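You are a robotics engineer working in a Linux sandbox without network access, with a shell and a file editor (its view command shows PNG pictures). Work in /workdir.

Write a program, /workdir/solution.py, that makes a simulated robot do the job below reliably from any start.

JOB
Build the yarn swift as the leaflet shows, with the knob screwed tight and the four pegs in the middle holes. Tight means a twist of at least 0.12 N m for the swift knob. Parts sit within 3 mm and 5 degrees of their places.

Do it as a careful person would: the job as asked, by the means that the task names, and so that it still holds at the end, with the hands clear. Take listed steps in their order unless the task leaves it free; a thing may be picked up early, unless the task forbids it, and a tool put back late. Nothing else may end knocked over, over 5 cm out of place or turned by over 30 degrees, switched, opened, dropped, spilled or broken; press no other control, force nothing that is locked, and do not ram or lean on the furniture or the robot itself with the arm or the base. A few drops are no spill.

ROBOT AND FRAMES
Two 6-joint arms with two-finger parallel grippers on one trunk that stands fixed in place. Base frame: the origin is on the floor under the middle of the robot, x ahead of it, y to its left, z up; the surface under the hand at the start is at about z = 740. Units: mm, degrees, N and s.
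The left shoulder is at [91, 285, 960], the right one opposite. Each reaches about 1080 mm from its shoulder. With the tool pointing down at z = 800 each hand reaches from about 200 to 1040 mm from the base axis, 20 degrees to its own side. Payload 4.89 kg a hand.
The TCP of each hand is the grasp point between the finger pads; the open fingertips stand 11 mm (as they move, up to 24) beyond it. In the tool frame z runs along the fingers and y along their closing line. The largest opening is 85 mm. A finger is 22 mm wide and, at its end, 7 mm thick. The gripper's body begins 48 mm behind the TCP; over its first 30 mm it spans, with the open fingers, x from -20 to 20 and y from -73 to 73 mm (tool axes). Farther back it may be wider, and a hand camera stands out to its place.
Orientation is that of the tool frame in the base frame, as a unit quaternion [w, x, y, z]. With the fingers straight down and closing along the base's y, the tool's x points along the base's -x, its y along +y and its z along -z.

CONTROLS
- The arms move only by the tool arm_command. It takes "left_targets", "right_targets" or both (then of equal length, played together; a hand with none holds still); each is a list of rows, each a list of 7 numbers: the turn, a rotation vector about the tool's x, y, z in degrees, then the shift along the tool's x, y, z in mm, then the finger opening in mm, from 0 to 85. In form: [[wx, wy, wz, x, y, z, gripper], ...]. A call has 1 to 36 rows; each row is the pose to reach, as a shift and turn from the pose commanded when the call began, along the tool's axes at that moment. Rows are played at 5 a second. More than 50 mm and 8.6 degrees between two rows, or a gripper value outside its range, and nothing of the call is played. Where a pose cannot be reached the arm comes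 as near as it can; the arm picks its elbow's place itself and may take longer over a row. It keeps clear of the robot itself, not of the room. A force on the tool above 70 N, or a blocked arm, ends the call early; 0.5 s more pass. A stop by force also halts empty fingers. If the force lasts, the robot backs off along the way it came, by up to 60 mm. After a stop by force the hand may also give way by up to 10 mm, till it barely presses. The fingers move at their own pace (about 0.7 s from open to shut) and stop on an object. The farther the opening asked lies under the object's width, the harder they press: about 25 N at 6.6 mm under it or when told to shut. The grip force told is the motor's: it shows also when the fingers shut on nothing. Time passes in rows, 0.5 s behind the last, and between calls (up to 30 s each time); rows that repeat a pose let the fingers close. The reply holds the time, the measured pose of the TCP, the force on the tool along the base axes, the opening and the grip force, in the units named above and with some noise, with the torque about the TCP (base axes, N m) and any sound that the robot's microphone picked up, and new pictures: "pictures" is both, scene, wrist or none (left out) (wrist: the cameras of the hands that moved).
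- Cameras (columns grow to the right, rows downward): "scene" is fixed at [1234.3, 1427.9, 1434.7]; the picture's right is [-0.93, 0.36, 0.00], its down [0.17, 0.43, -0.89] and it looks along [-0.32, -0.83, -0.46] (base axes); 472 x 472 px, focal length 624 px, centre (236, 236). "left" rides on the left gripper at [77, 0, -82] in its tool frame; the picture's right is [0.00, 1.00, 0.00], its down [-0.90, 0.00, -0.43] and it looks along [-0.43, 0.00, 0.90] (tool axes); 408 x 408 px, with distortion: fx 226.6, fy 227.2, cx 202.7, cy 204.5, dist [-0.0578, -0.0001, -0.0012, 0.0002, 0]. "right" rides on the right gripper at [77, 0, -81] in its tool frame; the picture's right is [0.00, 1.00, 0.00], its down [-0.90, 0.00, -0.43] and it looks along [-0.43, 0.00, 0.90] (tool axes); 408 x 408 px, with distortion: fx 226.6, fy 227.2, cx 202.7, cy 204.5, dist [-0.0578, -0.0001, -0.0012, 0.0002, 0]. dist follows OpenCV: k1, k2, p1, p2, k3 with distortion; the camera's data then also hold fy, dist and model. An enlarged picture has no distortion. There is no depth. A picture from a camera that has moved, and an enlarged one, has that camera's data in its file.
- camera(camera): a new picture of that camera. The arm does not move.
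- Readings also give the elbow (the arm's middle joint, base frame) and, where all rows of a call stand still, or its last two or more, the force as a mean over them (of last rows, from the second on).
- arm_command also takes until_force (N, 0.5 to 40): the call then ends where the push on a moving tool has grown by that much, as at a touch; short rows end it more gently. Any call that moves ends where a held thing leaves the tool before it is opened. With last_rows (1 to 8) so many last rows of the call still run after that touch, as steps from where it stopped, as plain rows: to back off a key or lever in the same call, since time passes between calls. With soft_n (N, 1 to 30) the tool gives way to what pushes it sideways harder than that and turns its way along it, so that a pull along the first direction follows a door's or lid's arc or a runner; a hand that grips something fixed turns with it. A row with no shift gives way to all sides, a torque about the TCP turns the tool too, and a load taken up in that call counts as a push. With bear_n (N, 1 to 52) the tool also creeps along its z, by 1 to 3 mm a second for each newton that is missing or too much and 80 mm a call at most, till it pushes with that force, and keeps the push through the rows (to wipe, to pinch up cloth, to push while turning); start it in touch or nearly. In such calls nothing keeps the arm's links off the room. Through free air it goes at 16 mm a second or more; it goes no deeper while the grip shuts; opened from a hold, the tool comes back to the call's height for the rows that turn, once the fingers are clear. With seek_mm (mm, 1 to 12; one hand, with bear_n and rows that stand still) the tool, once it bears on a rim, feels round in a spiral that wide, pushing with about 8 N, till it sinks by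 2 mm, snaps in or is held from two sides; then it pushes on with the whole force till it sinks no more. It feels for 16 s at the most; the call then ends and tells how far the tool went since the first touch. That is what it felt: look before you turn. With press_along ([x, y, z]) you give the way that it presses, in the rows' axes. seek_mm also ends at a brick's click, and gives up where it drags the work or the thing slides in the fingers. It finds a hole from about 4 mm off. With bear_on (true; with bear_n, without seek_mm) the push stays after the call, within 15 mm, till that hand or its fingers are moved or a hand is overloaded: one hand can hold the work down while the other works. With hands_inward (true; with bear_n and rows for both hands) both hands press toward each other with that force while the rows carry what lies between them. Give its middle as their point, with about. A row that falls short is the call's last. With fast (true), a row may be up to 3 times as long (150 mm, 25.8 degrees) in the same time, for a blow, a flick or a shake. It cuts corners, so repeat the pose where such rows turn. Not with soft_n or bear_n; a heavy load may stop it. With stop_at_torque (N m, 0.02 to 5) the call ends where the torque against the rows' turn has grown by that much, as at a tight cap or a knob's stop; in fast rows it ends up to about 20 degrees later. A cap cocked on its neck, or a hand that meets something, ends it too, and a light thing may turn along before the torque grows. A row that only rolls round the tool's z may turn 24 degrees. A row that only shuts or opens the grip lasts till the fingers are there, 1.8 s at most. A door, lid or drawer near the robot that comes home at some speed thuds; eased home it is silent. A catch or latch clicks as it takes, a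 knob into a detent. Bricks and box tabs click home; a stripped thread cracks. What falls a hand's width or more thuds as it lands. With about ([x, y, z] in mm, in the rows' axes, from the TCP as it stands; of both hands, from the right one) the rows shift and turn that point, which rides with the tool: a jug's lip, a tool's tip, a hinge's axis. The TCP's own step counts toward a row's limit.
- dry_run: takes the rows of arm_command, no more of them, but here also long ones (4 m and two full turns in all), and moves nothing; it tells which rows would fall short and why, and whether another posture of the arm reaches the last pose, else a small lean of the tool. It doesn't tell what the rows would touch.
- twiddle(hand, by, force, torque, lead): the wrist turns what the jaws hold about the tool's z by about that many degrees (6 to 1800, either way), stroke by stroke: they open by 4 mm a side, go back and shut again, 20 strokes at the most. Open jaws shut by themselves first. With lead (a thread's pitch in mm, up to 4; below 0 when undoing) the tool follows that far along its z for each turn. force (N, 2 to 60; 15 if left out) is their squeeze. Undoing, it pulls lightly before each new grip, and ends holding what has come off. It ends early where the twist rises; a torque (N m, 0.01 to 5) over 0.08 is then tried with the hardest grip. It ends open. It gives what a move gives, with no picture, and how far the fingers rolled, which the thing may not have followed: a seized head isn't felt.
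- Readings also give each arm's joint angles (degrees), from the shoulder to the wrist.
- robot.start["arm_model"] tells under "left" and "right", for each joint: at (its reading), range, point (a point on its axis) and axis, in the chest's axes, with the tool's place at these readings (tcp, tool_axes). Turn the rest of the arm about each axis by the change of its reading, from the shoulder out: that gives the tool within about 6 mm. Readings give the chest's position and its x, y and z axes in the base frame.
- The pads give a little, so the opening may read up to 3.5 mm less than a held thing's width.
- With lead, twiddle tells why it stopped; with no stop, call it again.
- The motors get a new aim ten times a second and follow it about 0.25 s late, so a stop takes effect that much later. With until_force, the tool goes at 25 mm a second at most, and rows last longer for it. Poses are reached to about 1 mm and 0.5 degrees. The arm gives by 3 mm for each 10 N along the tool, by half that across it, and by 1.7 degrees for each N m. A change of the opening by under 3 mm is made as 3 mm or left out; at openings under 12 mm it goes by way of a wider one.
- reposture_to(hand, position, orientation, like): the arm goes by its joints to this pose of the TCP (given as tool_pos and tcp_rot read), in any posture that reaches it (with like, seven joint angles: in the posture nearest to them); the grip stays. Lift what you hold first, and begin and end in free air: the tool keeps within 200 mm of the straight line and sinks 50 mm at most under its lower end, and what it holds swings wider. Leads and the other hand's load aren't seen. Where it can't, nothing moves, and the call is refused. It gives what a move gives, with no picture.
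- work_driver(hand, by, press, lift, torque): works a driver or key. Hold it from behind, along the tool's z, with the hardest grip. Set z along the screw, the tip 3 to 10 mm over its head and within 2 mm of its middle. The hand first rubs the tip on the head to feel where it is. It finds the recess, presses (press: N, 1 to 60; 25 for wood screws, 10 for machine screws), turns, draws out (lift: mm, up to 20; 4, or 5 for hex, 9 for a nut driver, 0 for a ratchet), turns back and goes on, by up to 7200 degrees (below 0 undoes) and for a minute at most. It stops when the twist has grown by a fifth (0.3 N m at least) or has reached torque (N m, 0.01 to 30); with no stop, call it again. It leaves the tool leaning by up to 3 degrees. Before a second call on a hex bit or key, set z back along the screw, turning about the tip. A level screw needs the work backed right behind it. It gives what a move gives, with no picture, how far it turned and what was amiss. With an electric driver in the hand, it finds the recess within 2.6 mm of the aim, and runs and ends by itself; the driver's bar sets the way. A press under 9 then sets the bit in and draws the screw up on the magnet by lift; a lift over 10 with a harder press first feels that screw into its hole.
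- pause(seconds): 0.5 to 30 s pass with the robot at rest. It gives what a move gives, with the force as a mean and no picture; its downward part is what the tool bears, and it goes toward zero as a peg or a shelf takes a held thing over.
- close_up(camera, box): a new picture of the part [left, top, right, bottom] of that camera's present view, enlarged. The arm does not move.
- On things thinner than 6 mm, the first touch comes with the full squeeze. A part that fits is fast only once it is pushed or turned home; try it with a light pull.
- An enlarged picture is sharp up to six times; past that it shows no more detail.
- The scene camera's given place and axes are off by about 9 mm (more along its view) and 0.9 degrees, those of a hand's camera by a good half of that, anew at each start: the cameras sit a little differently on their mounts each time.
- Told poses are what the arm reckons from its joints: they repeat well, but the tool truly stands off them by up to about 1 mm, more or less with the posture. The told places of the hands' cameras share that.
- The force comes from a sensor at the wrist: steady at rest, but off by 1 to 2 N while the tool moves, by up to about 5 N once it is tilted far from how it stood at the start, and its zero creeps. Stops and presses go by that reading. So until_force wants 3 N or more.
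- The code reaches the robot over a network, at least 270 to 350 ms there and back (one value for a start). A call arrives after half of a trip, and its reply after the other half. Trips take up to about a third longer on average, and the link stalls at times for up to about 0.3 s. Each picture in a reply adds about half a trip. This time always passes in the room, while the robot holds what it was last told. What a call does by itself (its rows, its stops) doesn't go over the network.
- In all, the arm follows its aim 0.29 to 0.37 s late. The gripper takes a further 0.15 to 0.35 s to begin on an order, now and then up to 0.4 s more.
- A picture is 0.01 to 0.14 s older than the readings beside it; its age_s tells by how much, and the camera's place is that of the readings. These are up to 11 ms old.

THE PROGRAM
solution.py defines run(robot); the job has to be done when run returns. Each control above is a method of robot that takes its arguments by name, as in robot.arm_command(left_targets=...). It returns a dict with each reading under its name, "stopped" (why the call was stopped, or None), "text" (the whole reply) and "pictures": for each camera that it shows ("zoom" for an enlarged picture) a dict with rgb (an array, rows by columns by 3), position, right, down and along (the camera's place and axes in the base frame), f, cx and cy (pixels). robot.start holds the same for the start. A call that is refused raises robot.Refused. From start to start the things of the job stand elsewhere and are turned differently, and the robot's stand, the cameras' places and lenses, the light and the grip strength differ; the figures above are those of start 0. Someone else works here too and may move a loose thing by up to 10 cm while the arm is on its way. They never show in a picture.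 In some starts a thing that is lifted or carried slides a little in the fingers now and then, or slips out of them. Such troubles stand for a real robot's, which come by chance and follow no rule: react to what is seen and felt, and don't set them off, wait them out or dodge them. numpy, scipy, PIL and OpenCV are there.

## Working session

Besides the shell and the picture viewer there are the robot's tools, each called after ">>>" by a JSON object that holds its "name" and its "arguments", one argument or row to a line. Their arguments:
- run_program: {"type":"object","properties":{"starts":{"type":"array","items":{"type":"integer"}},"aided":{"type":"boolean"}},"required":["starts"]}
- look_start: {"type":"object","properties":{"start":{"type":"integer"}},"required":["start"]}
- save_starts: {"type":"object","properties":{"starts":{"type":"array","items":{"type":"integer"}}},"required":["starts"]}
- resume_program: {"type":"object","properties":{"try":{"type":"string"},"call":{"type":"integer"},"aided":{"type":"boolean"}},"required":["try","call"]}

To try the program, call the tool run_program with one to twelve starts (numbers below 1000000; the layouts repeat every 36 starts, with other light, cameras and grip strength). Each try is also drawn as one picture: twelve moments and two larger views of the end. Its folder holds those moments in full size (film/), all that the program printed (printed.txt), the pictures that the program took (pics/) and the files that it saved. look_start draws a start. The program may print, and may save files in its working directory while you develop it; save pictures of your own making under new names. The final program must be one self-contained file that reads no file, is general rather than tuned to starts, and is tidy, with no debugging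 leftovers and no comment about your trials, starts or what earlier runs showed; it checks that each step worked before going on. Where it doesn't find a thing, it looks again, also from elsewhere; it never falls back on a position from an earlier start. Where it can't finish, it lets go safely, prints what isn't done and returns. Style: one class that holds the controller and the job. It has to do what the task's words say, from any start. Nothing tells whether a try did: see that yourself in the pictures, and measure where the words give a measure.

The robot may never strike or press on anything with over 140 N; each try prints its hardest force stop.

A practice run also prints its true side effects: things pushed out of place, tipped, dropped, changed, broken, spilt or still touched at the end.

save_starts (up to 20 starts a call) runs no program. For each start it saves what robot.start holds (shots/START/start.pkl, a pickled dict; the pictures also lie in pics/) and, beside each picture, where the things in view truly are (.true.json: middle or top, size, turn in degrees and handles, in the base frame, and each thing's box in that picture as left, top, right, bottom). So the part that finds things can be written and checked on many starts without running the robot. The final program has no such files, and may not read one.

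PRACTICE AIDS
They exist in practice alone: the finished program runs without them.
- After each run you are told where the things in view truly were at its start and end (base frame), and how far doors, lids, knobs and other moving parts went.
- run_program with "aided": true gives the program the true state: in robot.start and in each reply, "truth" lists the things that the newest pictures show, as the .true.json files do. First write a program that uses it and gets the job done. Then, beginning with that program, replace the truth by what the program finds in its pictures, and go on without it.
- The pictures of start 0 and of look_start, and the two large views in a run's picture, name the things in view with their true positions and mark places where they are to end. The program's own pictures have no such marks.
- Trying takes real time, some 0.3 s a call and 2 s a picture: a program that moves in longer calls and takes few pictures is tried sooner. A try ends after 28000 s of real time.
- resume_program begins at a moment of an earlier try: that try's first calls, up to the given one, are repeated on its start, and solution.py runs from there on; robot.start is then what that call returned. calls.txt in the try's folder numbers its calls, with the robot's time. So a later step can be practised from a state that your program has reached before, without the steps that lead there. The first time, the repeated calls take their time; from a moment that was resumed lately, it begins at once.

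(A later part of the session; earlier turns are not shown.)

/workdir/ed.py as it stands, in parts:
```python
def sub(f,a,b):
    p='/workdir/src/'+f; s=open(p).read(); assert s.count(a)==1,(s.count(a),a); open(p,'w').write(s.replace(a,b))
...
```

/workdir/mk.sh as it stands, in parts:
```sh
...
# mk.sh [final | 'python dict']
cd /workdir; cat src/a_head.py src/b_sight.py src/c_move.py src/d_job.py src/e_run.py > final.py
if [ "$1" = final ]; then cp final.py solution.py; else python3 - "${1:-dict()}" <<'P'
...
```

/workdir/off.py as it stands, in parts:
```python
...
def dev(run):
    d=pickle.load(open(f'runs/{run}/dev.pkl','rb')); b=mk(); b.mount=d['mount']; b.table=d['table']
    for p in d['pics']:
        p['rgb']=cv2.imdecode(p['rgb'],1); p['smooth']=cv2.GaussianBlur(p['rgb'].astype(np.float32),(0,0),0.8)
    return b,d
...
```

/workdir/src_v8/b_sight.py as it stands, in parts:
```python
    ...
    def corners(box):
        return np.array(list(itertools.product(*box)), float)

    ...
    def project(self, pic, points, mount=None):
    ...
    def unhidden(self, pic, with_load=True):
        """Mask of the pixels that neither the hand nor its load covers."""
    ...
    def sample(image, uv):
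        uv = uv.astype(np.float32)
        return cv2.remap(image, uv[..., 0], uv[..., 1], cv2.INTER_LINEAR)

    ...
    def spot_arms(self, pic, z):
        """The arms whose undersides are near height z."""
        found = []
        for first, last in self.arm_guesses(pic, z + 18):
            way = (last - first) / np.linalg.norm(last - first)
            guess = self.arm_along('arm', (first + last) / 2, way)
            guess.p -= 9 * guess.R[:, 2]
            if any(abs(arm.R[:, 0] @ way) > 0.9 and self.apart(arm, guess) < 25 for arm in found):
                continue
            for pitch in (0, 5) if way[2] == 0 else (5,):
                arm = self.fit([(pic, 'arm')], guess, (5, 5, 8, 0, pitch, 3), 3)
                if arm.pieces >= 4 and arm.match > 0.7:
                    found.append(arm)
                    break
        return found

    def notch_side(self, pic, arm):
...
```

```bash
cd /workdir && export OMP_NUM_THREADS=1 OPENBLAS_NUM_THREADS=1 && python3 - <<'P'
from ed import *
sub('b_sight.py','''                if arm.pieces >= 4 and arm.match > 0.7:
                    found.append(arm)
                    break
        return found
''','''                if arm.pieces >= 4 and arm.match > 0.7 and not self.ends_inward(pic, arm):
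                    found.append(arm)
                    break
        return found

    def ends_inward(self, pic, arm):
        """Whether the wood ends on the inner side of a row of holes: then the other row is only stray marks."""
        for side in (1, -1):
            top = self.corners([side * np.array([68, 89, 181, 204]), (-9, 0, 9), [18]]).reshape(4, 3, 3)
            uv = self.project(pic, arm.p + top @ arm.R.T)
            colour, seen = self.sample(pic['smooth'], uv), self.sample(self.unhidden(pic), uv)
            inner, outer = np.median(np.linalg.norm(colour[::2] - colour[1::2], axis=2) * seen[::2] * seen[1::2], 1)
            if inner > 2 * outer + 50:
                return True
        return False
''')
P
./mk.sh && cat > t75.py <<'P'
from off import *
b,d=dev('062_start189')
for pid in (34,42,54,60,72):
    p=d['pics'][pid]
    print(pid,[a.p.round() for z in (9,46) for a in b.spot_arms(p,b.table+z)])
P
python3 t75.py; sed -n 760,1200p src/d_job.py
```

```text
2213 final.py
34 [array([982., 591., 746.]), array([820., 632., 738.]), array([982., 591., 746.]), array([821., 632., 738.])]
42 [array([813., 444., 785.]), array([813., 444., 785.])]
54 [array([811., 445., 786.]), array([811., 445., 786.])]
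60 [array([813., 444., 785.]), array([813., 444., 785.])]
72 [array([811., 445., 785.]), array([811., 445., 785.])]
        if 'torque asked' not in (stopped or '') or self.height_on_spindle('knob') > 4.5:
            raise RuntimeError('the knob is not screwed tight')
        self.note_built('knob')

    # ------------------------------------------------------------------ step 7: the pegs

    def peg_lean(self, hole):
        """The least lean, camera underneath, with which the hand can stand a peg in this hole."""
        ball, points = hole + self.SHOULDER * UP, self.obstacles()
        for lean in (0, -8, -16, -24, -30, -36):
            offers = [(0, ball - 6 * self.axes((yaw, 0, lean))[:, 2], (yaw, 0, lean)) for yaw in range(0, 360, 15)]
            choice = self.best_pose(offers, 33, points, 75)
            if choice and self.clearance(*choice, 33, points) > 8:
                return lean
        raise RuntimeError('a peg hole is out of reach')

    def fetch_peg(self, lean):
        """Takes a peg by its ball and draws it out of the board."""
        for pic in self.over_pegs():
            pegs = sorted(self.take_stock(pic), key=lambda peg: self.apart(peg, self.base))
            if pegs:
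                break
        else:
            self.pegs, self.loose['peg'] = [], self.thing('peg', self.base.p)
            raise RuntimeError('no peg is left in the board')
        for peg in pegs:
            offers = [(0, peg.p - 6 * self.axes((yaw, 0, lean))[:, 2], (yaw, 0, lean)) for yaw in range(0, 360, 10)]
            choice = self.best_pose(offers, 38, self.obstacles(peg), 60)
            if choice:
                break
        else:
            raise RuntimeError('the hand cannot get at a peg')
        p, attitude = choice
        self.set_fingers(38)
        self.travel(p + 45 * UP, attitude)
        close = self.enlarge(self.look(), peg.p - 35 * UP, 50)
        near = self.fit([(close, 'seated peg')], peg, (5, 5, 0.3, 1, 1, 0), 10)
        if near.match < 0.6:    # it may stand on its tip, beside its hole
            near = self.fit([(close, 'seated peg')], peg, (8, 8, 12, 2, 2, 0), 15)
        if near.match < 0.6:
            raise self.setback('the peg is no longer where it was')
        self.take(near, p + near.p - peg.p, attitude)
        self.pegs = [other for other in self.pegs if other is not peg]
        if self.lift(24, pace=4, until_force=10):
            raise RuntimeError('the peg does not come out of its board')

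    def measure_fallen(self, thing, first):
        """A fallen part, seen in a first close-up, measured from another side too; None if the two disagree."""
        middle, across = self.middle(thing), self.bearing(thing.R[:, 2]) + 90
        asides = [middle + 90 * self.heading(across + turn) for turn in (0, 180)]
        for aside in sorted(asides, key=lambda aside: -np.linalg.norm(aside - first['position'])):
            pic = self.look_down(aside, max(290, middle[2] - self.table + 240))
            second = self.past_pegs(self.enlarge(pic, middle, 95 if thing.kind == 'peg' else 45))
            if thing.kind == 'peg':
                both = self.range_peg([first, second], thing)
            else:
                views = [(pic, 'fallen ' + thing.kind) for pic in (first, second)]
                both = self.fit(views, thing, (15, 15, 15, 8, 8, 0), 15)
            if both.match > 0.62 and both.worth > (200 * self.showing(both) if thing.kind == 'peg' else 60):
                self.loose[thing.kind] = self.pointing(thing.kind, both.p, -both.R[:, 2])
                return self.loose[thing.kind]
        return None

    def find_fallen_peg(self):
        """A peg that is neither in the board nor in the swift, or None."""
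        for pic in self.overviews(self.loose.pop('peg'), 330):
            self.take_stock(pic)
            for peg in self.spot_fallen_pegs(pic)[:3]:
                close = self.past_pegs(self.enlarge(pic, self.middle(peg), 85))
                peg = self.fit_fallen_peg(close, peg, thorough=True)
                if peg.match > 0.7:
                    peg = self.measure_fallen(peg, close)
                    if peg:
                        return peg
                    break
            if len(self.pegs) + len(self.seated) >= 4:
                break
        return None

    def side_hold(self, thing, station, side, angle, turn=0):
        """The pose of the hand on a fallen part, at a station of its axis and at an angle to that.

        The part sits as deep between the pads as the surface under it allows.
        """
        width, point = self.SIZE[thing.kind][1], thing.p + station * thing.R[:, 2]
        yaw = self.bearing(-thing.R[:, 2]) + 90 + 90 * side + turn
        attitude = np.array([yaw, 0, side * (self.tilt(thing) - angle)])
        lowest = (thing.p + self.corners(self.box(thing.kind)) @ thing.R.T)[:, 2].min()
        lean = np.radians(attitude[2])
        inset = min(width / 2 - 1, point[2] - lowest - 1, 10) / (abs(np.sin(lean)) + np.cos(lean))
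        on_pad = [(inset - 11) * np.sign(round(lean, 1)), 0, self.fingertip(width) - inset]
        return point - self.axes(attitude) @ on_pad, attitude

    def best_side_hold(self, thing, manners, points):
        """The best of manners (cost, station, side, angle); a part on end can be taken from all sides."""
        gap, offers = self.SIZE[thing.kind][1] + 14, []
        turns = [0] if 8 < self.tilt(thing) < 172 else range(0, 360, 20)
        for (cost, *manner), turn in itertools.product(manners, turns):
            p, attitude = self.side_hold(thing, *manner, turn)
            if -46 < attitude[2] < 56 and all(self.clearance(p + k * UP, attitude, gap, points) > 3 for k in (12, 27)):
                offers.append((cost, p, attitude, manner[0]))
        return self.best_hold(offers, gap - 14, gap, points)

    def take_from_side(self, thing, hold):
        p, attitude, station = hold
        self.set_fingers(self.SIZE[thing.kind][1] + 14)
        self.travel(p + 45 * UP, attitude)
        pic = self.past_pegs(self.look())
        near = self.fit([(pic, 'peg' if thing.kind == 'peg' else 'fallen ' + thing.kind)], thing, (2, 2, 2, 1, 1, 0), 8)
        if near.match < 0.45:
            raise self.setback(f'the {thing.kind} is no longer where it was')
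        self.take(near, p + near.p - thing.p + station * (near.R - thing.R)[:, 2], attitude)
        self.draw_out()

    def open_mat(self, thing):
        """Middles of bare patches of the mat that are well in reach, the nearest to a thing first."""
        found = []
        for turn in (130, 230):
            ground = self.ground(self.look_down(self.base.p + 180 * self.heading(self.pan(self.base.p) + turn)))
            spots = ground.grid[::8, ::8].reshape(-1, 3)
            far = np.linalg.norm((spots - self.shoulder)[:, :2], axis=1)
            room = self.depth_in(ground, ground.bare)(spots)
            found += list(spots[(room > (70 if thing.kind == 'peg' else 50)) & (far > 480) & (far < 900)])
        return sorted(found, key=lambda spot: np.linalg.norm(spot - thing.p))[:100]

    def set_aside(self, spots, handy=lambda place: True):
        """Sets the load down at a handy one of these spots: a peg lying, other parts as upright as the hand can."""
        kind, upright = self.held.kind, self.carrying(UP, 0)[1][2]
        leans = [(upright + tilt + 180) % 360 - 180 for tilt in (0, 90, -90, 180) if tilt % 180 or kind != 'peg']
        lean = min(leans, key=lambda lean: max(-45 - lean, lean - 55, 0))
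        body = self.held.p + self.corners(self.box(kind)) @ self.held.R.T
        for spot, yaw in itertools.product(spots, range(0, 360, 30)):
            attitude = np.array([yaw, 0, np.clip(lean, -42, 52)])
            R = self.axes(attitude)
            p = spot - np.r_[(R @ body.mean(0))[:2], (body @ R[2]).min()]
            if self.awkwardness(p, attitude, self.gap() + 14, self.obstacles(), 45) < 5:
                if handy(self.thing(kind, p + R @ self.held.p, R @ self.held.R)):
                    self.put_down(p, attitude)
                    return
        raise RuntimeError(f'there is no room to set the {kind} down')

    def pushes(self, thing, body, on_table):
        """Offers for pushing this piece of a thing toward more room: (cost, start, attitude, end)."""
        others, own = self.obstacles(thing), self.cloud(thing)
        centre = np.r_[body.mean(0)[:2], body[:, 2].min()]
        beside = others[(others[:, 2] > centre[2] + 3) & (others[:, 2] < centre[2] + 130), :2]
        for push in map(self.heading, range(0, 360, 20)):
            start, end = centre - (((centre - body) @ push).max() + 14) * push, centre + 25 * push
            rooms = [np.linalg.norm(beside - (centre + k * push)[:2], axis=1).min(initial=70) for k in (0, 20, 50)]
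            if rooms[1] < rooms[0] - 2 or on_table(centre + 50 * push) <= min(on_table(centre), 60):
                continue
            for attitude in itertools.product(range(0, 360, 30), [0], (0, 20, 40, -20)):
                R = self.axes(attitude)
                tips = (3 + 11 * abs(R[2, 0])) * UP - self.fingertip(0) * R[:, 2]
                way = [start + 25 * UP, start + 12 * UP, *np.linspace(start, end, 4)]
                if self.clearance(start + tips, attitude, 0, own) > 0:
                    if all(self.clearance(q + tips, attitude, 0, others) > 2 for q in way):
                        cost = 200 + abs(attitude[2]) / 5 + rooms[0] - 2 * rooms[2] - 15 * abs(R[:, 1] @ push)
                        yield cost, start + tips, attitude, end + tips

    def turn_cross(self, thing):
        """Pushes the swift's arms round till a thing lies midway between them. False if that is no help."""
        hub = self.built.get('lower arm')
        if not hub or self.apart(thing, hub) > 250:
            return False
        if thing.kind in self.DISCS and self.middle(thing)[2] > hub.p[2] + 18:    # it would ride along
            return False
        period = 90 if 'upper arm' in self.built else 180
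        turn = self.bearing(hub.R.T @ (self.middle(thing) - hub.p)) % period - period / 2
        offers, around = [], self.beside_the_cross()

        def swung(p, attitude, angle):
            return hub.p + self.turned(angle) @ (p - hub.p), np.add(attitude, (angle, 0, 0))

        for spoke, far, yaw in itertools.product(range(0, 360, period), (170, 120, 85), range(0, 360, 30)):
            p = hub.p + hub.R @ self.turned(spoke) @ [far, -np.copysign(32, turn), 6 + self.fingertip(0)]
            cost = sum(self.awkwardness(*swung(p, (yaw, 0, 0), k * turn), 0, around, 45) for k in (0.5, 1))
            offers.append((cost - far / 20, p, (yaw, 0, 0)))
        choice = abs(turn) > 12 and self.best_pose(offers, 0, self.obstacles(), 45)
        if not choice:
            return False
        self.reach_in(*choice)
        for angle in np.linspace(0, turn + np.copysign(3, turn), int(abs(turn) / 12) + 2)[1:]:
            if self.move(*swung(*choice, angle), pace=3, until_force=6):
                break
        self.lift(45, pace=6, until_force=10)
        self.note_swift(hub.p, angle)
        self.find_swift()
        return True

    def drag(self, disc, on_table):
        """Pinches a bush, collar or knob, however it lies, and draws it toward more room. False if it cannot."""
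        others, gap, offers = self.obstacles(disc), self.SIZE[disc.kind][1] + 14, []
        p = self.middle(disc) + (self.fingertip(gap) - min(self.SIZE[disc.kind][2] / 2, 7) + 2) * UP
        for yaw, way in itertools.product(range(0, 360, 10), range(0, 360, 30)):
            end = p + 45 * self.heading(way)
            rooms = [self.clearance(q, (yaw, 0, 0), gap, others) for q in np.linspace(p, end, 4)[1:]]
            if min(rooms) > 3 and on_table(end) > 50:
                offers.append((-np.linalg.norm((others - end)[:, :2], axis=1).min(), p, (yaw, 0, 0), end))
        choice = self.best_hold(offers, gap - 14, gap, others)
        if not choice:
            return False
        self.reach_in(p, choice[1], gap)
        self.set_fingers(0)
        self.move(self.pose()[0] + choice[2] - p + 2 * UP, pace=4, until_force=8)
        self.lift(self.table - disc.p[2] - 15, pace=3, until_force=4)
        self.set_fingers(gap)
        self.lift(45, pace=6, until_force=10)
        return True

    def slide(self, disc, on_table):
        """Draws a flat bush or collar toward more room with the shut fingertips on its top. False if it cannot."""
        if disc.kind == 'knob' or self.tilt(disc) > 1:
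            return False
        _, width, height = self.SIZE[disc.kind]
        others, offers = self.obstacles(disc), []
        beside = others[others[:, 2] > disc.p[2] + 3, :2]
        for yaw, lean in itertools.product(range(0, 360, 10), (20, 35, 50)):
            p = disc.p + height * UP - self.axes((yaw, 0, lean)) @ (-11, 0, self.fingertip(0))
            way = np.outer((0, 15, 30, 50), self.heading(yaw))
            rooms = [np.linalg.norm(beside - q[:2], axis=1).min(initial=70) for q in disc.p + way]
            if min(rooms) > min(rooms[0] - 1, width / 2 + 2) and on_table(disc.p + way[-1]) > 50:
                cost = sum(self.awkwardness(q, (yaw, 0, lean), 0, others, 45) for q in p + way[1:])
                offers.append((cost + 70 - rooms[-1], p, (yaw, 0, lean), way[-1]))
        choice = self.best_pose(offers, 0, others, 45)
        if not choice:
            return False
        p, attitude, way = choice
        self.reach_in(p, attitude)
        self.move(self.pose()[0] + way, pace=3, bear_n=4, press_along=[float(x) for x in -self.pose()[1][2]])
        self.lift(45, pace=6, until_force=10)
        return True

    def reach_in(self, p, attitude, gap=0):
        """Brings the fingertips down to a pose, or till they touch."""
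        self.set_fingers(gap)
        self.travel(p + 45 * UP, attitude)
        if self.move(p, attitude, pace=5, until_force=4):
            self.lift(2)

    def nudge(self, thing):
        """Makes room round a part that the fingers cannot get at: turns the swift, or shifts the part."""
        if self.turn_cross(thing):
            return
        ground = self.ground(self.look_down(thing.p))
        on_table = self.depth_in(ground, ground.bare | ground.covered)
        x, y, z = self.box(thing.kind)
        pieces = [(x, y, z)]
        if thing.kind == 'peg':
            pieces = [(x, y, (top - 16, top)) for top in (8, -50, -105)]
        elif 'arm' in thing.kind:
            pieces = [((end - 20, end + 20), y, z) for end in (-170, 170)]
        elif self.drag(thing, on_table) or self.slide(thing, on_table):
            return
        offers = [offer for piece in pieces
                  for offer in self.pushes(thing, thing.p + self.corners(piece) @ thing.R.T, on_table)]
        choice = self.best_pose(offers, 0, self.obstacles(thing), 45)
        if not choice:
            raise RuntimeError(f'the hand cannot get at the {thing.kind}')
        p, attitude, end = choice
        self.reach_in(p, attitude)
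        self.move(self.pose()[0] + end - p, pace=3, until_force=6)
        self.lift(45, pace=6, until_force=10)

    def right_disc(self, disc):
        """Turns a fallen bush, collar or knob upright, or by a quarter turn at least if it lies on its head."""
        station = self.SIZE[disc.kind][2] / 2 + 6 * (disc.kind == 'knob' and self.tilt(disc) < 135)
        manners = [(100 * ((angle + 40 + 5 * side) // 90) + abs(angle - self.tilt(disc)) / 5 + 3 * (side < 0),
                    station, side, angle) for side in (1, -1) for angle in range(0, 181, 10)]
        flipped = self.pointing(disc.kind, 2 * self.middle(disc) - disc.p, disc.R[:, 2])
        for limit, lying in itertools.product((100, np.inf), [disc] if disc.kind == 'knob' else [disc, flipped]):
            hold = self.best_side_hold(lying, [way for way in manners if way[0] < limit], self.obstacles(disc))
            if hold:
                spots = self.open_mat(disc)
                self.take_from_side(lying, hold)
                self.set_aside(spots, lambda place: self.tilt(place) < 20 or self.best_side_hold(
                    place, [(0, station, 1, self.tilt(place) - 50)], self.obstacles()))
                return
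        self.nudge(disc)

    def fetch_fallen_peg(self, lean):
        """Takes a fallen peg by its ball so that the hand can stand it up; lays it handier first if need be."""
        by_ball = [(angle / 5, 0, 1, angle) for angle in (0, 10, 20, 30, 40, 45, 50) if angle >= -lean]
        for _ in range(3):
            peg = self.find_fallen_peg()
            if not peg:
                return
            points = self.obstacles(peg)
            hold = self.best_side_hold(peg, by_ball, points)
            if hold:
                self.take_from_side(peg, hold)
                return
            manners = [(abs(station + 50) / 10 + abs(angle - 90) / 5, station, side, angle) for station, side, angle
                       in itertools.product((0, -30, -50, -70, -90), (1, -1), (90, 70, 110, 50, 130))]
            hold = self.best_side_hold(peg, manners, points)
            if hold:
                spots = self.open_mat(peg)
                self.take_from_side(peg, hold)
                self.set_aside(spots, lambda place: self.best_side_hold(place, by_ball, points))
            else:
                self.nudge(peg)

    def check_peg(self, pic):
        """Measures how the peg hangs in the fingers, for it may have slid or swung. False if it is not made out."""
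        brown = self.dark_wood(pic)

        def trial(peg, slide=0, roll=0, pitch=0):
            turn = Rotation.from_euler('xy', [roll, pitch], degrees=True).as_matrix()
            guess = self.thing('peg', peg.p - slide * UP, peg.R @ turn)
            return self.fit([(pic, 'peg')], guess, (0.5, 0.3, 2, 2, 2, 0), 0, held=True)

        def merit(peg):
            """A fit counts for less where the picture shows more peg beyond its tip."""
            tip = peg.p - self.TIP * peg.R[:, 2]
            ray = tip - pic['position']
            onward = np.cross(ray, np.cross(ray, peg.R[:, 2]))
            beyond = self.project(pic, tip + np.outer((7, 9, 11), onward / np.linalg.norm(onward)))
            return peg.worth * (1 - 0.5 * self.sample(brown, beyond[None]).mean())

        peg = trial(self.in_hand())
        for change, span in (('roll', 24), ('slide', 14), ('pitch', 30)) * 2:
            if peg.match < 0.8:
                peg = max((trial(peg, **{change: by}) for by in range(-span, span + 1, 2)), key=merit)
        sure = peg.match > 0.55 and peg.worth > 30
        if sure:
            self.note_in_hand(peg)
        return sure

    def aim_peg(self, hole):
        """Measures the peg's tip and the hole in one close-up from just over it. Returns the hand's yaw."""
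        for _ in range(4):
            ball = self.hole(*hole) + self.SHOULDER * UP
            offers = [(0, *self.carrying(ball, yaw)) for yaw in range(0, 360, 10)]
            choice = self.best_pose(offers, 33, self.obstacles(), 45)
            if not choice:
                self.put_back()
                raise RuntimeError('the hand cannot get over the peg hole')
            p, attitude = choice
            self.travel(p + 42 * UP + 4 * self.heading(attitude[0]), attitude)
            pic = self.look()
            if not self.check_peg(pic) or self.tilt(self.in_hand()) > 3:
                continue
            arm = max(self.fit_built_arms(pic), key=lambda arm: arm.pieces + 2 * (arm.kind == hole[0]))
            if arm.pieces >= 2:
                self.note_arm(arm)
                close = self.enlarge(pic, self.hole(*hole) + 12 * UP, 52)
                peg = self.fit([(pic, 'peg'), (close, 'peg')], self.in_hand(), (0, 0, 2, 2, 3, 0), 5, held=True)
                arm = self.fit([(close, 'arm')], self.built[hole[0]], (1, 1, 0.3, 0, 0, 0.7), 5)
                if peg.match > 0.5 and arm.pieces:
                    self.note_in_hand(peg)
                    self.note_arm(arm)
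                    return attitude[0]
            self.find_swift()
        raise RuntimeError('the peg and its hole cannot be made out')

    def lower_peg(self, point, yaw):
        """Lowers the peg's tip at a point of the arm's top till it touches. Returns how far it has gone in."""
        over = point + (self.TIP + 9) * UP
        if self.in_hand().p[2] < over[2]:
            self.lift(over[2] - self.in_hand().p[2], pace=4)
        self.settle(*self.carrying(over, yaw))
        if not self.lift(-44, pace=2, until_force=4):
            raise RuntimeError('the peg has missed the arm')
        return point[2] + self.TIP - self.in_hand().p[2] - self.YIELD

    def insert_peg(self, hole, yaw):
        """Puts the peg's tip into the hole. In doubt, the arm's top beside it tells how far down the tip is."""
        mouth, depth = self.hole(*hole), self.TIP - self.SHOULDER
        sight = self.held.p - self.TIP * self.held.R[:, 2] - self.EYE
        if abs(self.lower_peg(mouth, yaw) - depth) < 3.5:
            return
        short = self.lower_peg(mouth - 16 * hole[1] * self.built[hole[0]].R[:, 0], yaw)
        self.held.p += short * sight / (sight @ self.held.R[:, 2])
        for ahead, aside in ((0, 0), (3, 0), (-3, 0), (0, 3), (0, -3), (6, 0), (-6, 0)):
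            if abs(self.lower_peg(mouth + self.turned(yaw) @ [ahead, aside, 0], yaw) - depth) < 5:
                return
        raise RuntimeError('the peg does not go into its hole')

    def peg_stands(self, pic, hole):
        """Looks whether a peg stands fully in the hole, and notes it if so."""
        goal = self.thing('peg', self.hole(*hole) + self.SHOULDER * UP)
        close = self.enlarge(pic, goal.p - 40 * UP, 60)
        peg = self.fit([(close, 'seated peg')], goal, (3, 3, 3, 2, 2, 0), 8)
        foot = peg.p - self.SHOULDER * peg.R[:, 2]
        if peg.match > 0.6 and np.linalg.norm(foot - self.hole(*hole)) < 6 and peg.R[2, 2] > 0.995:
            self.seated[hole] = goal
        return hole in self.seated

    def fit_peg(self, count, again):
        """Step 7, till so many pegs stand in middle holes."""
        if again and not self.held:
            self.find_swift()
            for pic in itertools.islice(self.overviews(self.base), 2):
                for hole in self.empty_holes():
                    self.peg_stands(pic, hole)
        if len(self.seated) >= count:
            self.loose.pop('peg', None)
            return
        hole = max(self.empty_holes(), key=lambda hole: np.linalg.norm(self.hole(*hole) - self.shoulder))
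        if not self.held and 'peg' in self.loose:
            self.fetch_fallen_peg(self.peg_lean(self.hole(*hole)))
        if not self.held:
            self.fetch_peg(self.peg_lean(self.hole(*hole)))
        self.insert_peg(hole, self.aim_peg(hole))
        self.release(50)
        if not self.peg_stands(self.look(), hole):
            self.loose['peg'] = self.thing('peg', np.r_[self.hole(*hole)[:2], self.table])
            raise RuntimeError('the peg does not stand in its hole')

    def empty_holes(self):
        return [hole for hole in itertools.product(self.ARMS, (1, -1)) if hole not in self.seated]

    # ------------------------------------------------------------------ the job

    def attempt(self, name, step):
        """Runs a step, and again after trouble. True once it has worked."""
        self.bumps, self.setbacks = [], []
        for count in range(self.TRIES):
            try:
                if count:
                    self.draw_back()
                if count % 3 == 2:
                    self.put_back()
                step(count > 0)
                print(f'done: {name}')
                return True
            except (RuntimeError, ValueError, LookupError, self.robot.Refused) as trouble:
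                print(f'{name}: {trouble}')
        return False

    def draw_back(self):
        """Rises clear of whatever the hand was at."""
        if not self.held and self.gap() < 10:
            self.set_fingers(30)
        height = self.table + (130 if not self.held or self.held.kind != 'peg' else 215) - self.pose()[0][2]
        if height > 0:
            self.lift(height, pace=4, until_force=10)

    def build(self):
        steps = [('finding the parts', lambda again: self.get_bearings()),
                 ('bush on the spindle', partial(self.fit_disc, 'bush')),
```

```bash
cd /workdir && cat src/e_run.py
```

```text
def run(robot):
    SwiftBuilder(robot).build()
```

>>> {"name": "run_program", "arguments": {
  "starts": [189,191,192,193,194,195,196,197,198,199,216,217]
}}

```text
start 189: the program ran to its end; ended at 821 s after 321 calls; force stops 0; side effects: none; picture: runs/063_start189/film.png
truly, at the start (base frame, mm): swift base middle [814.0, 444.0, 780.0], turned -143.0 degrees; nylon bush middle [513.0, 290.0, 767.0], turned -139.0 degrees; swift arm middle [1019.0, 611.0, 758.0], turned -59.0 degrees; swift arm middle [961.0, 575.0, 758.0], turned -59.0 degrees; brass collar middle [463.0, 248.0, 764.0], turned -139.0 degrees; swift peg middle [564.0, 242.0, 810.0], turned -139.0 degrees; swift peg middle [558.0, 178.0, 810.0], turned -139.0 degrees; swift peg middle [494.0, 182.0, 810.0], turned -139.0 degrees; swift peg middle [489.0, 118.0, 810.0], turned -139.0 degrees; swift knob middle [418.0, 209.0, 771.0], turned -139.0 degrees; swift peg board middle [502.0, 208.0, 750.0], turned -139.0 degrees
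truly, at the end (base frame, mm): swift base middle [814.0, 444.0, 780.0], turned -153.0 degrees; nylon bush middle [814.0, 443.0, 779.0], turned -154.0 degrees; swift arm middle [814.0, 444.0, 795.0], turned -58.0 degrees; swift arm middle [814.0, 444.0, 795.0], turned 31.0 degrees; brass collar middle [813.0, 444.0, 808.0], turned -99.0 degrees; swift peg middle [929.0, 514.0, 854.0], turned -138.0 degrees; swift peg middle [884.0, 328.0, 853.0], turned -138.0 degrees; swift peg middle [743.0, 559.0, 853.0], turned -139.0 degrees; swift peg middle [698.0, 373.0, 853.0], turned -138.0 degrees; swift knob middle [814.0, 444.0, 825.0], turned 98.0 degrees; swift peg board middle [502.0, 208.0, 750.0], turned -139.0 degrees
The swift is built.

start 191: the program ran to its end; ended at 838 s after 337 calls; force stops 0; side effects: none; picture: runs/063_start191/film.png
truly, at the start (base frame, mm): swift base middle [867.0, 250.0, 780.0], turned -139.0 degrees; nylon bush middle [588.0, 166.0, 767.0], turned -142.0 degrees; swift arm middle [1114.0, 498.0, 758.0], turned -51.0 degrees; swift arm middle [1061.0, 455.0, 758.0], turned -51.0 degrees; brass collar middle [536.0, 126.0, 764.0], turned -142.0 degrees; swift peg middle [636.0, 116.0, 810.0], turned -142.0 degrees; swift peg middle [628.0, 52.0, 810.0], turned -142.0 degrees; swift peg middle [564.0, 59.0, 810.0], turned -142.0 degrees; swift peg middle [555.0, -5.0, 810.0], turned -142.0 degrees; swift knob middle [488.0, 89.0, 771.0], turned -142.0 degrees; swift peg board middle [573.0, 85.0, 750.0], turned -142.0 degrees
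truly, at the end (base frame, mm): swift base middle [867.0, 250.0, 780.0], turned -142.0 degrees; nylon bush middle [867.0, 250.0, 779.0], turned -140.0 degrees; swift arm middle [867.0, 250.0, 795.0], turned -48.0 degrees; swift arm middle [867.0, 250.0, 795.0], turned 42.0 degrees; brass collar middle [867.0, 250.0, 808.0], turned 180.0 degrees; swift peg middle [957.0, 150.0, 853.0], turned 127.0 degrees; swift peg middle [967.0, 341.0, 854.0], turned 146.0 degrees; swift peg middle [767.0, 159.0, 853.0], turned -142.0 degrees; swift peg middle [776.0, 350.0, 853.0], turned -141.0 degrees; swift knob middle [867.0, 250.0, 825.0], turned -165.0 degrees; swift peg board middle [573.0, 85.0, 750.0], turned -142.0 degrees
The swift is built.

start 192: the program ran to its end; ended at 674 s after 275 calls; force stops 0; side effects: none; picture: runs/063_start192/film.png
truly, at the start (base frame, mm): swift base middle [821.0, 422.0, 780.0], turned -115.0 degrees; nylon bush middle [456.0, 314.0, 767.0], turned -121.0 degrees; swift arm middle [1014.0, 625.0, 758.0], turned -45.0 degrees; swift arm middle [966.0, 577.0, 758.0], turned -45.0 degrees; brass collar middle [422.0, 257.0, 764.0], turned -121.0 degrees; swift peg middle [520.0, 284.0, 810.0], turned -121.0 degrees; swift peg middle [535.0, 222.0, 810.0], turned -121.0 degrees; swift peg middle [472.0, 205.0, 810.0], turned -121.0 degrees; swift peg middle [487.0, 142.0, 810.0], turned -121.0 degrees; swift knob middle [391.0, 206.0, 771.0], turned -121.0 degrees; swift peg board middle [471.0, 233.0, 750.0], turned -121.0 degrees
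truly, at the end (base frame, mm): swift base middle [820.0, 422.0, 780.0], turned -125.0 degrees; nylon bush middle [820.0, 422.0, 779.0], turned -131.0 degrees; swift arm middle [820.0, 421.0, 795.0], turned -16.0 degrees; swift arm middle [820.0, 422.0, 795.0], turned -106.0 degrees; brass collar middle [820.0, 422.0, 808.0], turned -153.0 degrees; swift peg middle [950.0, 384.0, 854.0], turned 176.0 degrees; swift peg middle [857.0, 551.0, 854.0], turned -117.0 degrees; swift peg middle [783.0, 292.0, 853.0], turned -119.0 degrees; swift peg middle [690.0, 459.0, 854.0], turned -121.0 degrees; swift knob middle [820.0, 422.0, 825.0], turned 142.0 degrees; swift peg board middle [471.0, 233.0, 750.0], turned -121.0 degrees
The swift is built.

start 193: the program ran to its end; ended at 746 s after 287 calls; force stops 0; side effects: none; picture: runs/063_start193/film.png
truly, at the start (base frame, mm): swift base middle [817.0, 294.0, 780.0], turned -142.0 degrees; nylon bush middle [566.0, 216.0, 767.0], turned -155.0 degrees; swift arm middle [1041.0, 549.0, 758.0], turned -51.0 degrees; swift arm middle [988.0, 506.0, 758.0], turned -51.0 degrees; brass collar middle [506.0, 188.0, 764.0], turned -155.0 degrees; swift peg middle [602.0, 156.0, 810.0], turned -155.0 degrees; swift peg middle [580.0, 96.0, 810.0], turned -155.0 degrees; swift peg middle [519.0, 117.0, 810.0], turned -155.0 degrees; swift peg middle [497.0, 56.0, 810.0], turned -155.0 degrees; swift knob middle [452.0, 162.0, 771.0], turned -155.0 degrees; swift peg board middle [533.0, 140.0, 750.0], turned -155.0 degrees
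truly, at the end (base frame, mm): swift base middle [817.0, 294.0, 780.0], turned -143.0 degrees; nylon bush middle [817.0, 294.0, 779.0], turned -155.0 degrees; swift arm middle [818.0, 294.0, 795.0], turned -51.0 degrees; swift arm middle [818.0, 294.0, 795.0], turned -141.0 degrees; brass collar middle [817.0, 294.0, 808.0], turned 174.0 degrees; swift peg middle [902.0, 188.0, 853.0], turned -156.0 degrees; swift peg middle [923.0, 378.0, 853.0], turned -153.0 degrees; swift peg middle [712.0, 209.0, 854.0], turned -153.0 degrees; swift peg middle [733.0, 399.0, 853.0], turned -35.0 degrees; swift knob middle [817.0, 294.0, 825.0], turned -94.0 degrees; swift peg board middle [533.0, 140.0, 750.0], turned -155.0 degrees
The swift is built.

start 194: the program ran to its end; ended at 827 s after 328 calls; force stops 0; side effects: none; picture: runs/063_start194/film.png
truly, at the start (base frame, mm): swift base middle [824.0, 282.0, 780.0], turned -159.0 degrees; nylon bush middle [592.0, 174.0, 767.0], turned -154.0 degrees; swift arm middle [1076.0, 493.0, 758.0], turned -39.0 degrees; swift arm middle [1033.0, 440.0, 758.0], turned -39.0 degrees; brass collar middle [532.0, 145.0, 764.0], turned -154.0 degrees; swift peg middle [629.0, 114.0, 810.0], turned -154.0 degrees; swift peg middle [607.0, 54.0, 810.0], turned -154.0 degrees; swift peg middle [546.0, 74.0, 810.0], turned -154.0 degrees; swift peg middle [524.0, 13.0, 810.0], turned -154.0 degrees; swift knob middle [478.0, 119.0, 771.0], turned -154.0 degrees; swift peg board middle [560.0, 98.0, 750.0], turned -154.0 degrees
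truly, at the end (base frame, mm): swift base middle [821.0, 283.0, 780.0], turned -166.0 degrees; nylon bush middle [822.0, 283.0, 779.0], turned -162.0 degrees; swift arm middle [822.0, 283.0, 795.0], turned -43.0 degrees; swift arm middle [822.0, 283.0, 795.0], turned -134.0 degrees; brass collar middle [821.0, 283.0, 808.0], turned -178.0 degrees; swift peg middle [920.0, 190.0, 854.0], turned 155.0 degrees; swift peg middle [915.0, 381.0, 853.0], turned -152.0 degrees; swift peg middle [728.0, 186.0, 854.0], turned -152.0 degrees; swift peg middle [724.0, 376.0, 853.0], turned -154.0 degrees; swift knob middle [821.0, 283.0, 825.0], turned 124.0 degrees; swift peg board middle [560.0, 98.0, 750.0], turned -154.0 degrees
The swift is built.

start 195: the program ran to its end; ended at 809 s after 329 calls; force stops 0; side effects: none; picture: runs/063_start195/film.png
truly, at the start (base frame, mm): swift base middle [877.0, 302.0, 780.0], turned -134.0 degrees; nylon bush middle [589.0, 201.0, 767.0], turned -146.0 degrees; swift arm middle [1104.0, 528.0, 758.0], turned -49.0 degrees; swift arm middle [1052.0, 483.0, 758.0], turned -49.0 degrees; brass collar middle [535.0, 164.0, 764.0], turned -146.0 degrees; swift peg middle [634.0, 147.0, 810.0], turned -146.0 degrees; swift peg middle [621.0, 84.0, 810.0], turned -146.0 degrees; swift peg middle [558.0, 95.0, 810.0], turned -146.0 degrees; swift peg middle [545.0, 32.0, 810.0], turned -146.0 degrees; swift knob middle [485.0, 131.0, 771.0], turned -146.0 degrees; swift peg board middle [569.0, 121.0, 750.0], turned -146.0 degrees; yarn swift leaflet middle [986.0, -3.0, 873.0], turned -137.0 degrees
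truly, at the end (base frame, mm): swift base middle [876.0, 302.0, 780.0], turned -141.0 degrees; nylon bush middle [876.0, 302.0, 779.0], turned -148.0 degrees; swift arm middle [876.0, 302.0, 795.0], turned -75.0 degrees; swift arm middle [876.0, 302.0, 795.0], turned 15.0 degrees; brass collar middle [876.0, 302.0, 808.0], turned -112.0 degrees; swift peg middle [1006.0, 336.0, 854.0], turned 136.0 degrees; swift peg middle [910.0, 171.0, 853.0], turned 175.0 degrees; swift peg middle [842.0, 432.0, 853.0], turned -146.0 degrees; swift peg middle [745.0, 268.0, 853.0], turned -145.0 degrees; swift knob middle [876.0, 302.0, 825.0], turned 92.0 degrees; swift peg board middle [569.0, 121.0, 750.0], turned -146.0 degrees
The swift is built.

start 196: the program ran to its end; ended at 834 s after 334 calls; force stops 0; side effects: none; picture: runs/063_start196/film.png
truly, at the start (base frame, mm): swift base middle [864.0, 282.0, 780.0], turned -115.0 degrees; nylon bush middle [604.0, 169.0, 767.0], turned -150.0 degrees; swift arm middle [1099.0, 526.0, 758.0], turned -52.0 degrees; swift arm middle [1046.0, 484.0, 758.0], turned -52.0 degrees; brass collar middle [547.0, 136.0, 764.0], turned -150.0 degrees; swift peg middle [646.0, 113.0, 810.0], turned -150.0 degrees; swift peg middle [628.0, 51.0, 810.0], turned -150.0 degrees; swift peg middle [566.0, 66.0, 810.0], turned -150.0 degrees; swift peg middle [549.0, 4.0, 810.0], turned -150.0 degrees; swift knob middle [495.0, 106.0, 771.0], turned -150.0 degrees; swift peg board middle [578.0, 91.0, 750.0], turned -150.0 degrees
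truly, at the end (base frame, mm): swift base middle [858.0, 285.0, 780.0], turned -118.0 degrees; nylon bush middle [858.0, 285.0, 779.0], turned -150.0 degrees; swift arm middle [858.0, 285.0, 795.0], turned -52.0 degrees; swift arm middle [858.0, 285.0, 795.0], turned 38.0 degrees; brass collar middle [858.0, 285.0, 808.0], turned 176.0 degrees; swift peg middle [940.0, 178.0, 854.0], turned 119.0 degrees; swift peg middle [965.0, 367.0, 854.0], turned 150.0 degrees; swift peg middle [751.0, 203.0, 854.0], turned -150.0 degrees; swift peg middle [775.0, 392.0, 854.0], turned -30.0 degrees; swift knob middle [858.0, 285.0, 825.0], turned 110.0 degrees; swift peg board middle [578.0, 91.0, 750.0], turned -150.0 degrees
The swift is built.

start 197: the program ran to its end; ended at 2070 s after 710 calls; force stops 0; side effects: none; picture: runs/063_start197/film.png
truly, at the start (base frame, mm): swift base middle [835.0, 410.0, 780.0], turned -104.0 degrees; nylon bush middle [493.0, 309.0, 767.0], turned -133.0 degrees; swift arm middle [1009.0, 655.0, 758.0], turned -49.0 degrees; swift arm middle [957.0, 610.0, 758.0], turned -49.0 degrees; brass collar middle [448.0, 260.0, 764.0], turned -133.0 degrees; swift peg middle [549.0, 267.0, 810.0], turned -133.0 degrees; swift peg middle [551.0, 202.0, 810.0], turned -133.0 degrees; swift peg middle [486.0, 199.0, 810.0], turned -133.0 degrees; swift peg middle [488.0, 135.0, 810.0], turned -133.0 degrees; swift knob middle [407.0, 216.0, 771.0], turned -133.0 degrees; swift peg board middle [491.0, 226.0, 750.0], turned -133.0 degrees
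truly, at the end (base frame, mm): swift base middle [835.0, 409.0, 780.0], turned -106.0 degrees; nylon bush middle [835.0, 410.0, 779.0], turned -140.0 degrees; swift arm middle [835.0, 410.0, 795.0], turned -21.0 degrees; swift arm middle [835.0, 410.0, 795.0], turned -111.0 degrees; brass collar middle [835.0, 409.0, 808.0], turned -155.0 degrees; swift peg middle [961.0, 362.0, 853.0], turned 157.0 degrees; swift peg middle [883.0, 536.0, 853.0], turned -135.0 degrees; swift peg middle [787.0, 283.0, 854.0], turned -142.0 degrees; swift peg middle [575.0, 389.0, 749.0], turned 91.0 degrees; swift knob middle [835.0, 409.0, 825.0], turned 61.0 degrees; swift peg board middle [491.0, 226.0, 750.0], turned -133.0 degrees
peg 3 in a middle hole: the peg does not stand in its hole
peg 4 in a middle hole: the peg has left the fingers
peg 4 in a middle hole: no peg is left in the board
peg 4 in a middle hole: no peg is left in the board
peg 4 in a middle hole: the hand does not get where it should
peg 4 in a middle hole: the hand does not get where it should
peg 4 in a middle hole: the hand does not get where it should
peg 4 in a middle hole: the hand does not get where it should
peg 4 in a middle hole: the hand does not get where it should
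not done: peg 4 in a middle hole

start 198: the program ran to its end; ended at 741 s after 294 calls; force stops 0; side effects: none; picture: runs/063_start198/film.png
truly, at the start (base frame, mm): swift base middle [847.0, 239.0, 780.0], turned -122.0 degrees; nylon bush middle [653.0, 141.0, 767.0], turned -167.0 degrees; swift arm middle [1089.0, 501.0, 758.0], turned -37.0 degrees; swift arm middle [1049.0, 447.0, 758.0], turned -37.0 degrees; brass collar middle [589.0, 126.0, 764.0], turned -167.0 degrees; swift peg middle [676.0, 75.0, 810.0], turned -167.0 degrees; swift peg middle [641.0, 20.0, 810.0], turned -167.0 degrees; swift peg middle [586.0, 54.0, 810.0], turned -167.0 degrees; swift peg middle [551.0, -1.0, 810.0], turned -167.0 degrees; swift knob middle [530.0, 113.0, 771.0], turned -167.0 degrees; swift peg board middle [605.0, 74.0, 750.0], turned -167.0 degrees
truly, at the end (base frame, mm): swift base middle [847.0, 240.0, 780.0], turned -135.0 degrees; nylon bush middle [847.0, 240.0, 779.0], turned 176.0 degrees; swift arm middle [847.0, 240.0, 795.0], turned -42.0 degrees; swift arm middle [847.0, 240.0, 795.0], turned -131.0 degrees; brass collar middle [847.0, 240.0, 808.0], turned -147.0 degrees; swift peg middle [948.0, 150.0, 854.0], turned 129.0 degrees; swift peg middle [936.0, 341.0, 854.0], turned 105.0 degrees; swift peg middle [758.0, 138.0, 853.0], turned -165.0 degrees; swift peg middle [747.0, 330.0, 854.0], turned -167.0 degrees; swift knob middle [847.0, 240.0, 825.0], turned 109.0 degrees; swift peg board middle [605.0, 74.0, 750.0], turned -167.0 degrees
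The swift is built.

start 199: the program ran to its end; ended at 791 s after 330 calls; force stops 0; side effects: none; picture: runs/063_start199/film.png
truly, at the start (base frame, mm): swift base middle [884.0, 261.0, 780.0], turned -105.0 degrees; nylon bush middle [597.0, 143.0, 767.0], turned -137.0 degrees; swift arm middle [1067.0, 505.0, 758.0], turned -53.0 degrees; swift arm middle [1013.0, 464.0, 758.0], turned -53.0 degrees; brass collar middle [549.0, 97.0, 764.0], turned -137.0 degrees; swift peg middle [650.0, 97.0, 810.0], turned -137.0 degrees; swift peg middle [648.0, 32.0, 810.0], turned -137.0 degrees; swift peg middle [583.0, 33.0, 810.0], turned -137.0 degrees; swift peg middle [581.0, -31.0, 810.0], turned -137.0 degrees; swift knob middle [506.0, 56.0, 771.0], turned -137.0 degrees; swift peg board middle [590.0, 60.0, 750.0], turned -137.0 degrees
truly, at the end (base frame, mm): swift base middle [884.0, 261.0, 780.0], turned -113.0 degrees; nylon bush middle [884.0, 261.0, 779.0], turned -150.0 degrees; swift arm middle [884.0, 261.0, 795.0], turned -23.0 degrees; swift arm middle [884.0, 261.0, 795.0], turned -113.0 degrees; brass collar middle [884.0, 261.0, 808.0], turned -156.0 degrees; swift peg middle [1008.0, 208.0, 853.0], turned 133.0 degrees; swift peg middle [937.0, 385.0, 854.0], turned -168.0 degrees; swift peg middle [831.0, 137.0, 853.0], turned -136.0 degrees; swift peg middle [760.0, 314.0, 853.0], turned -137.0 degrees; swift knob middle [884.0, 261.0, 825.0], turned 50.0 degrees; swift peg board middle [590.0, 60.0, 750.0], turned -137.0 degrees
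The swift is built.

start 216: the program ran to its end; ended at 774 s after 315 calls; force stops 0; side effects: none; picture: runs/063_start216/film.png
truly, at the start (base frame, mm): swift base middle [832.0, 268.0, 780.0], turned -156.0 degrees; nylon bush middle [548.0, 175.0, 767.0], turned -131.0 degrees; swift arm middle [1105.0, 527.0, 758.0], turned -60.0 degrees; swift arm middle [1047.0, 493.0, 758.0], turned -60.0 degrees; brass collar middle [505.0, 125.0, 764.0], turned -131.0 degrees; swift peg middle [606.0, 135.0, 810.0], turned -131.0 degrees; swift peg middle [610.0, 70.0, 810.0], turned -131.0 degrees; swift peg middle [546.0, 65.0, 810.0], turned -131.0 degrees; swift peg middle [550.0, 1.0, 810.0], turned -131.0 degrees; swift knob middle [466.0, 79.0, 771.0], turned -131.0 degrees; swift peg board middle [550.0, 92.0, 750.0], turned -131.0 degrees
truly, at the end (base frame, mm): swift base middle [833.0, 267.0, 780.0], turned -167.0 degrees; nylon bush middle [833.0, 266.0, 779.0], turned -147.0 degrees; swift arm middle [833.0, 267.0, 795.0], turned -66.0 degrees; swift arm middle [833.0, 267.0, 795.0], turned 24.0 degrees; brass collar middle [833.0, 267.0, 808.0], turned -108.0 degrees; swift peg middle [956.0, 321.0, 853.0], turned 170.0 degrees; swift peg middle [887.0, 143.0, 853.0], turned -129.0 degrees; swift peg middle [779.0, 390.0, 853.0], turned -129.0 degrees; swift peg middle [710.0, 212.0, 853.0], turned -133.0 degrees; swift knob middle [833.0, 267.0, 825.0], turned 168.0 degrees; swift peg board middle [550.0, 92.0, 750.0], turned -131.0 degrees
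The swift is built.

start 217: the program ran to its end; ended at 802 s after 321 calls; force stops 0; side effects: none; picture: runs/063_start217/film.png
truly, at the start (base frame, mm): swift base middle [869.0, 260.0, 780.0], turned -145.0 degrees; nylon bush middle [565.0, 165.0, 767.0], turned -131.0 degrees; swift arm middle [1114.0, 479.0, 758.0], turned -49.0 degrees; swift arm middle [1062.0, 435.0, 758.0], turned -49.0 degrees; brass collar middle [522.0, 115.0, 764.0], turned -131.0 degrees; swift peg middle [623.0, 124.0, 810.0], turned -131.0 degrees; swift peg middle [626.0, 60.0, 810.0], turned -131.0 degrees; swift peg middle [562.0, 54.0, 810.0], turned -131.0 degrees; swift peg middle [566.0, -10.0, 810.0], turned -131.0 degrees; swift knob middle [482.0, 70.0, 771.0], turned -131.0 degrees; swift peg board middle [566.0, 82.0, 750.0], turned -131.0 degrees
truly, at the end (base frame, mm): swift base middle [869.0, 261.0, 780.0], turned -150.0 degrees; nylon bush middle [869.0, 260.0, 779.0], turned -141.0 degrees; swift arm middle [869.0, 261.0, 795.0], turned -23.0 degrees; swift arm middle [869.0, 261.0, 795.0], turned -113.0 degrees; brass collar middle [869.0, 261.0, 808.0], turned -156.0 degrees; swift peg middle [994.0, 208.0, 853.0], turned 146.0 degrees; swift peg middle [922.0, 385.0, 853.0], turned -124.0 degrees; swift peg middle [816.0, 136.0, 853.0], turned -131.0 degrees; swift peg middle [745.0, 314.0, 854.0], turned -131.0 degrees; swift knob middle [869.0, 261.0, 825.0], turned 130.0 degrees; swift peg board middle [567.0, 81.0, 750.0], turned -131.0 degrees
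The swift is built.
```

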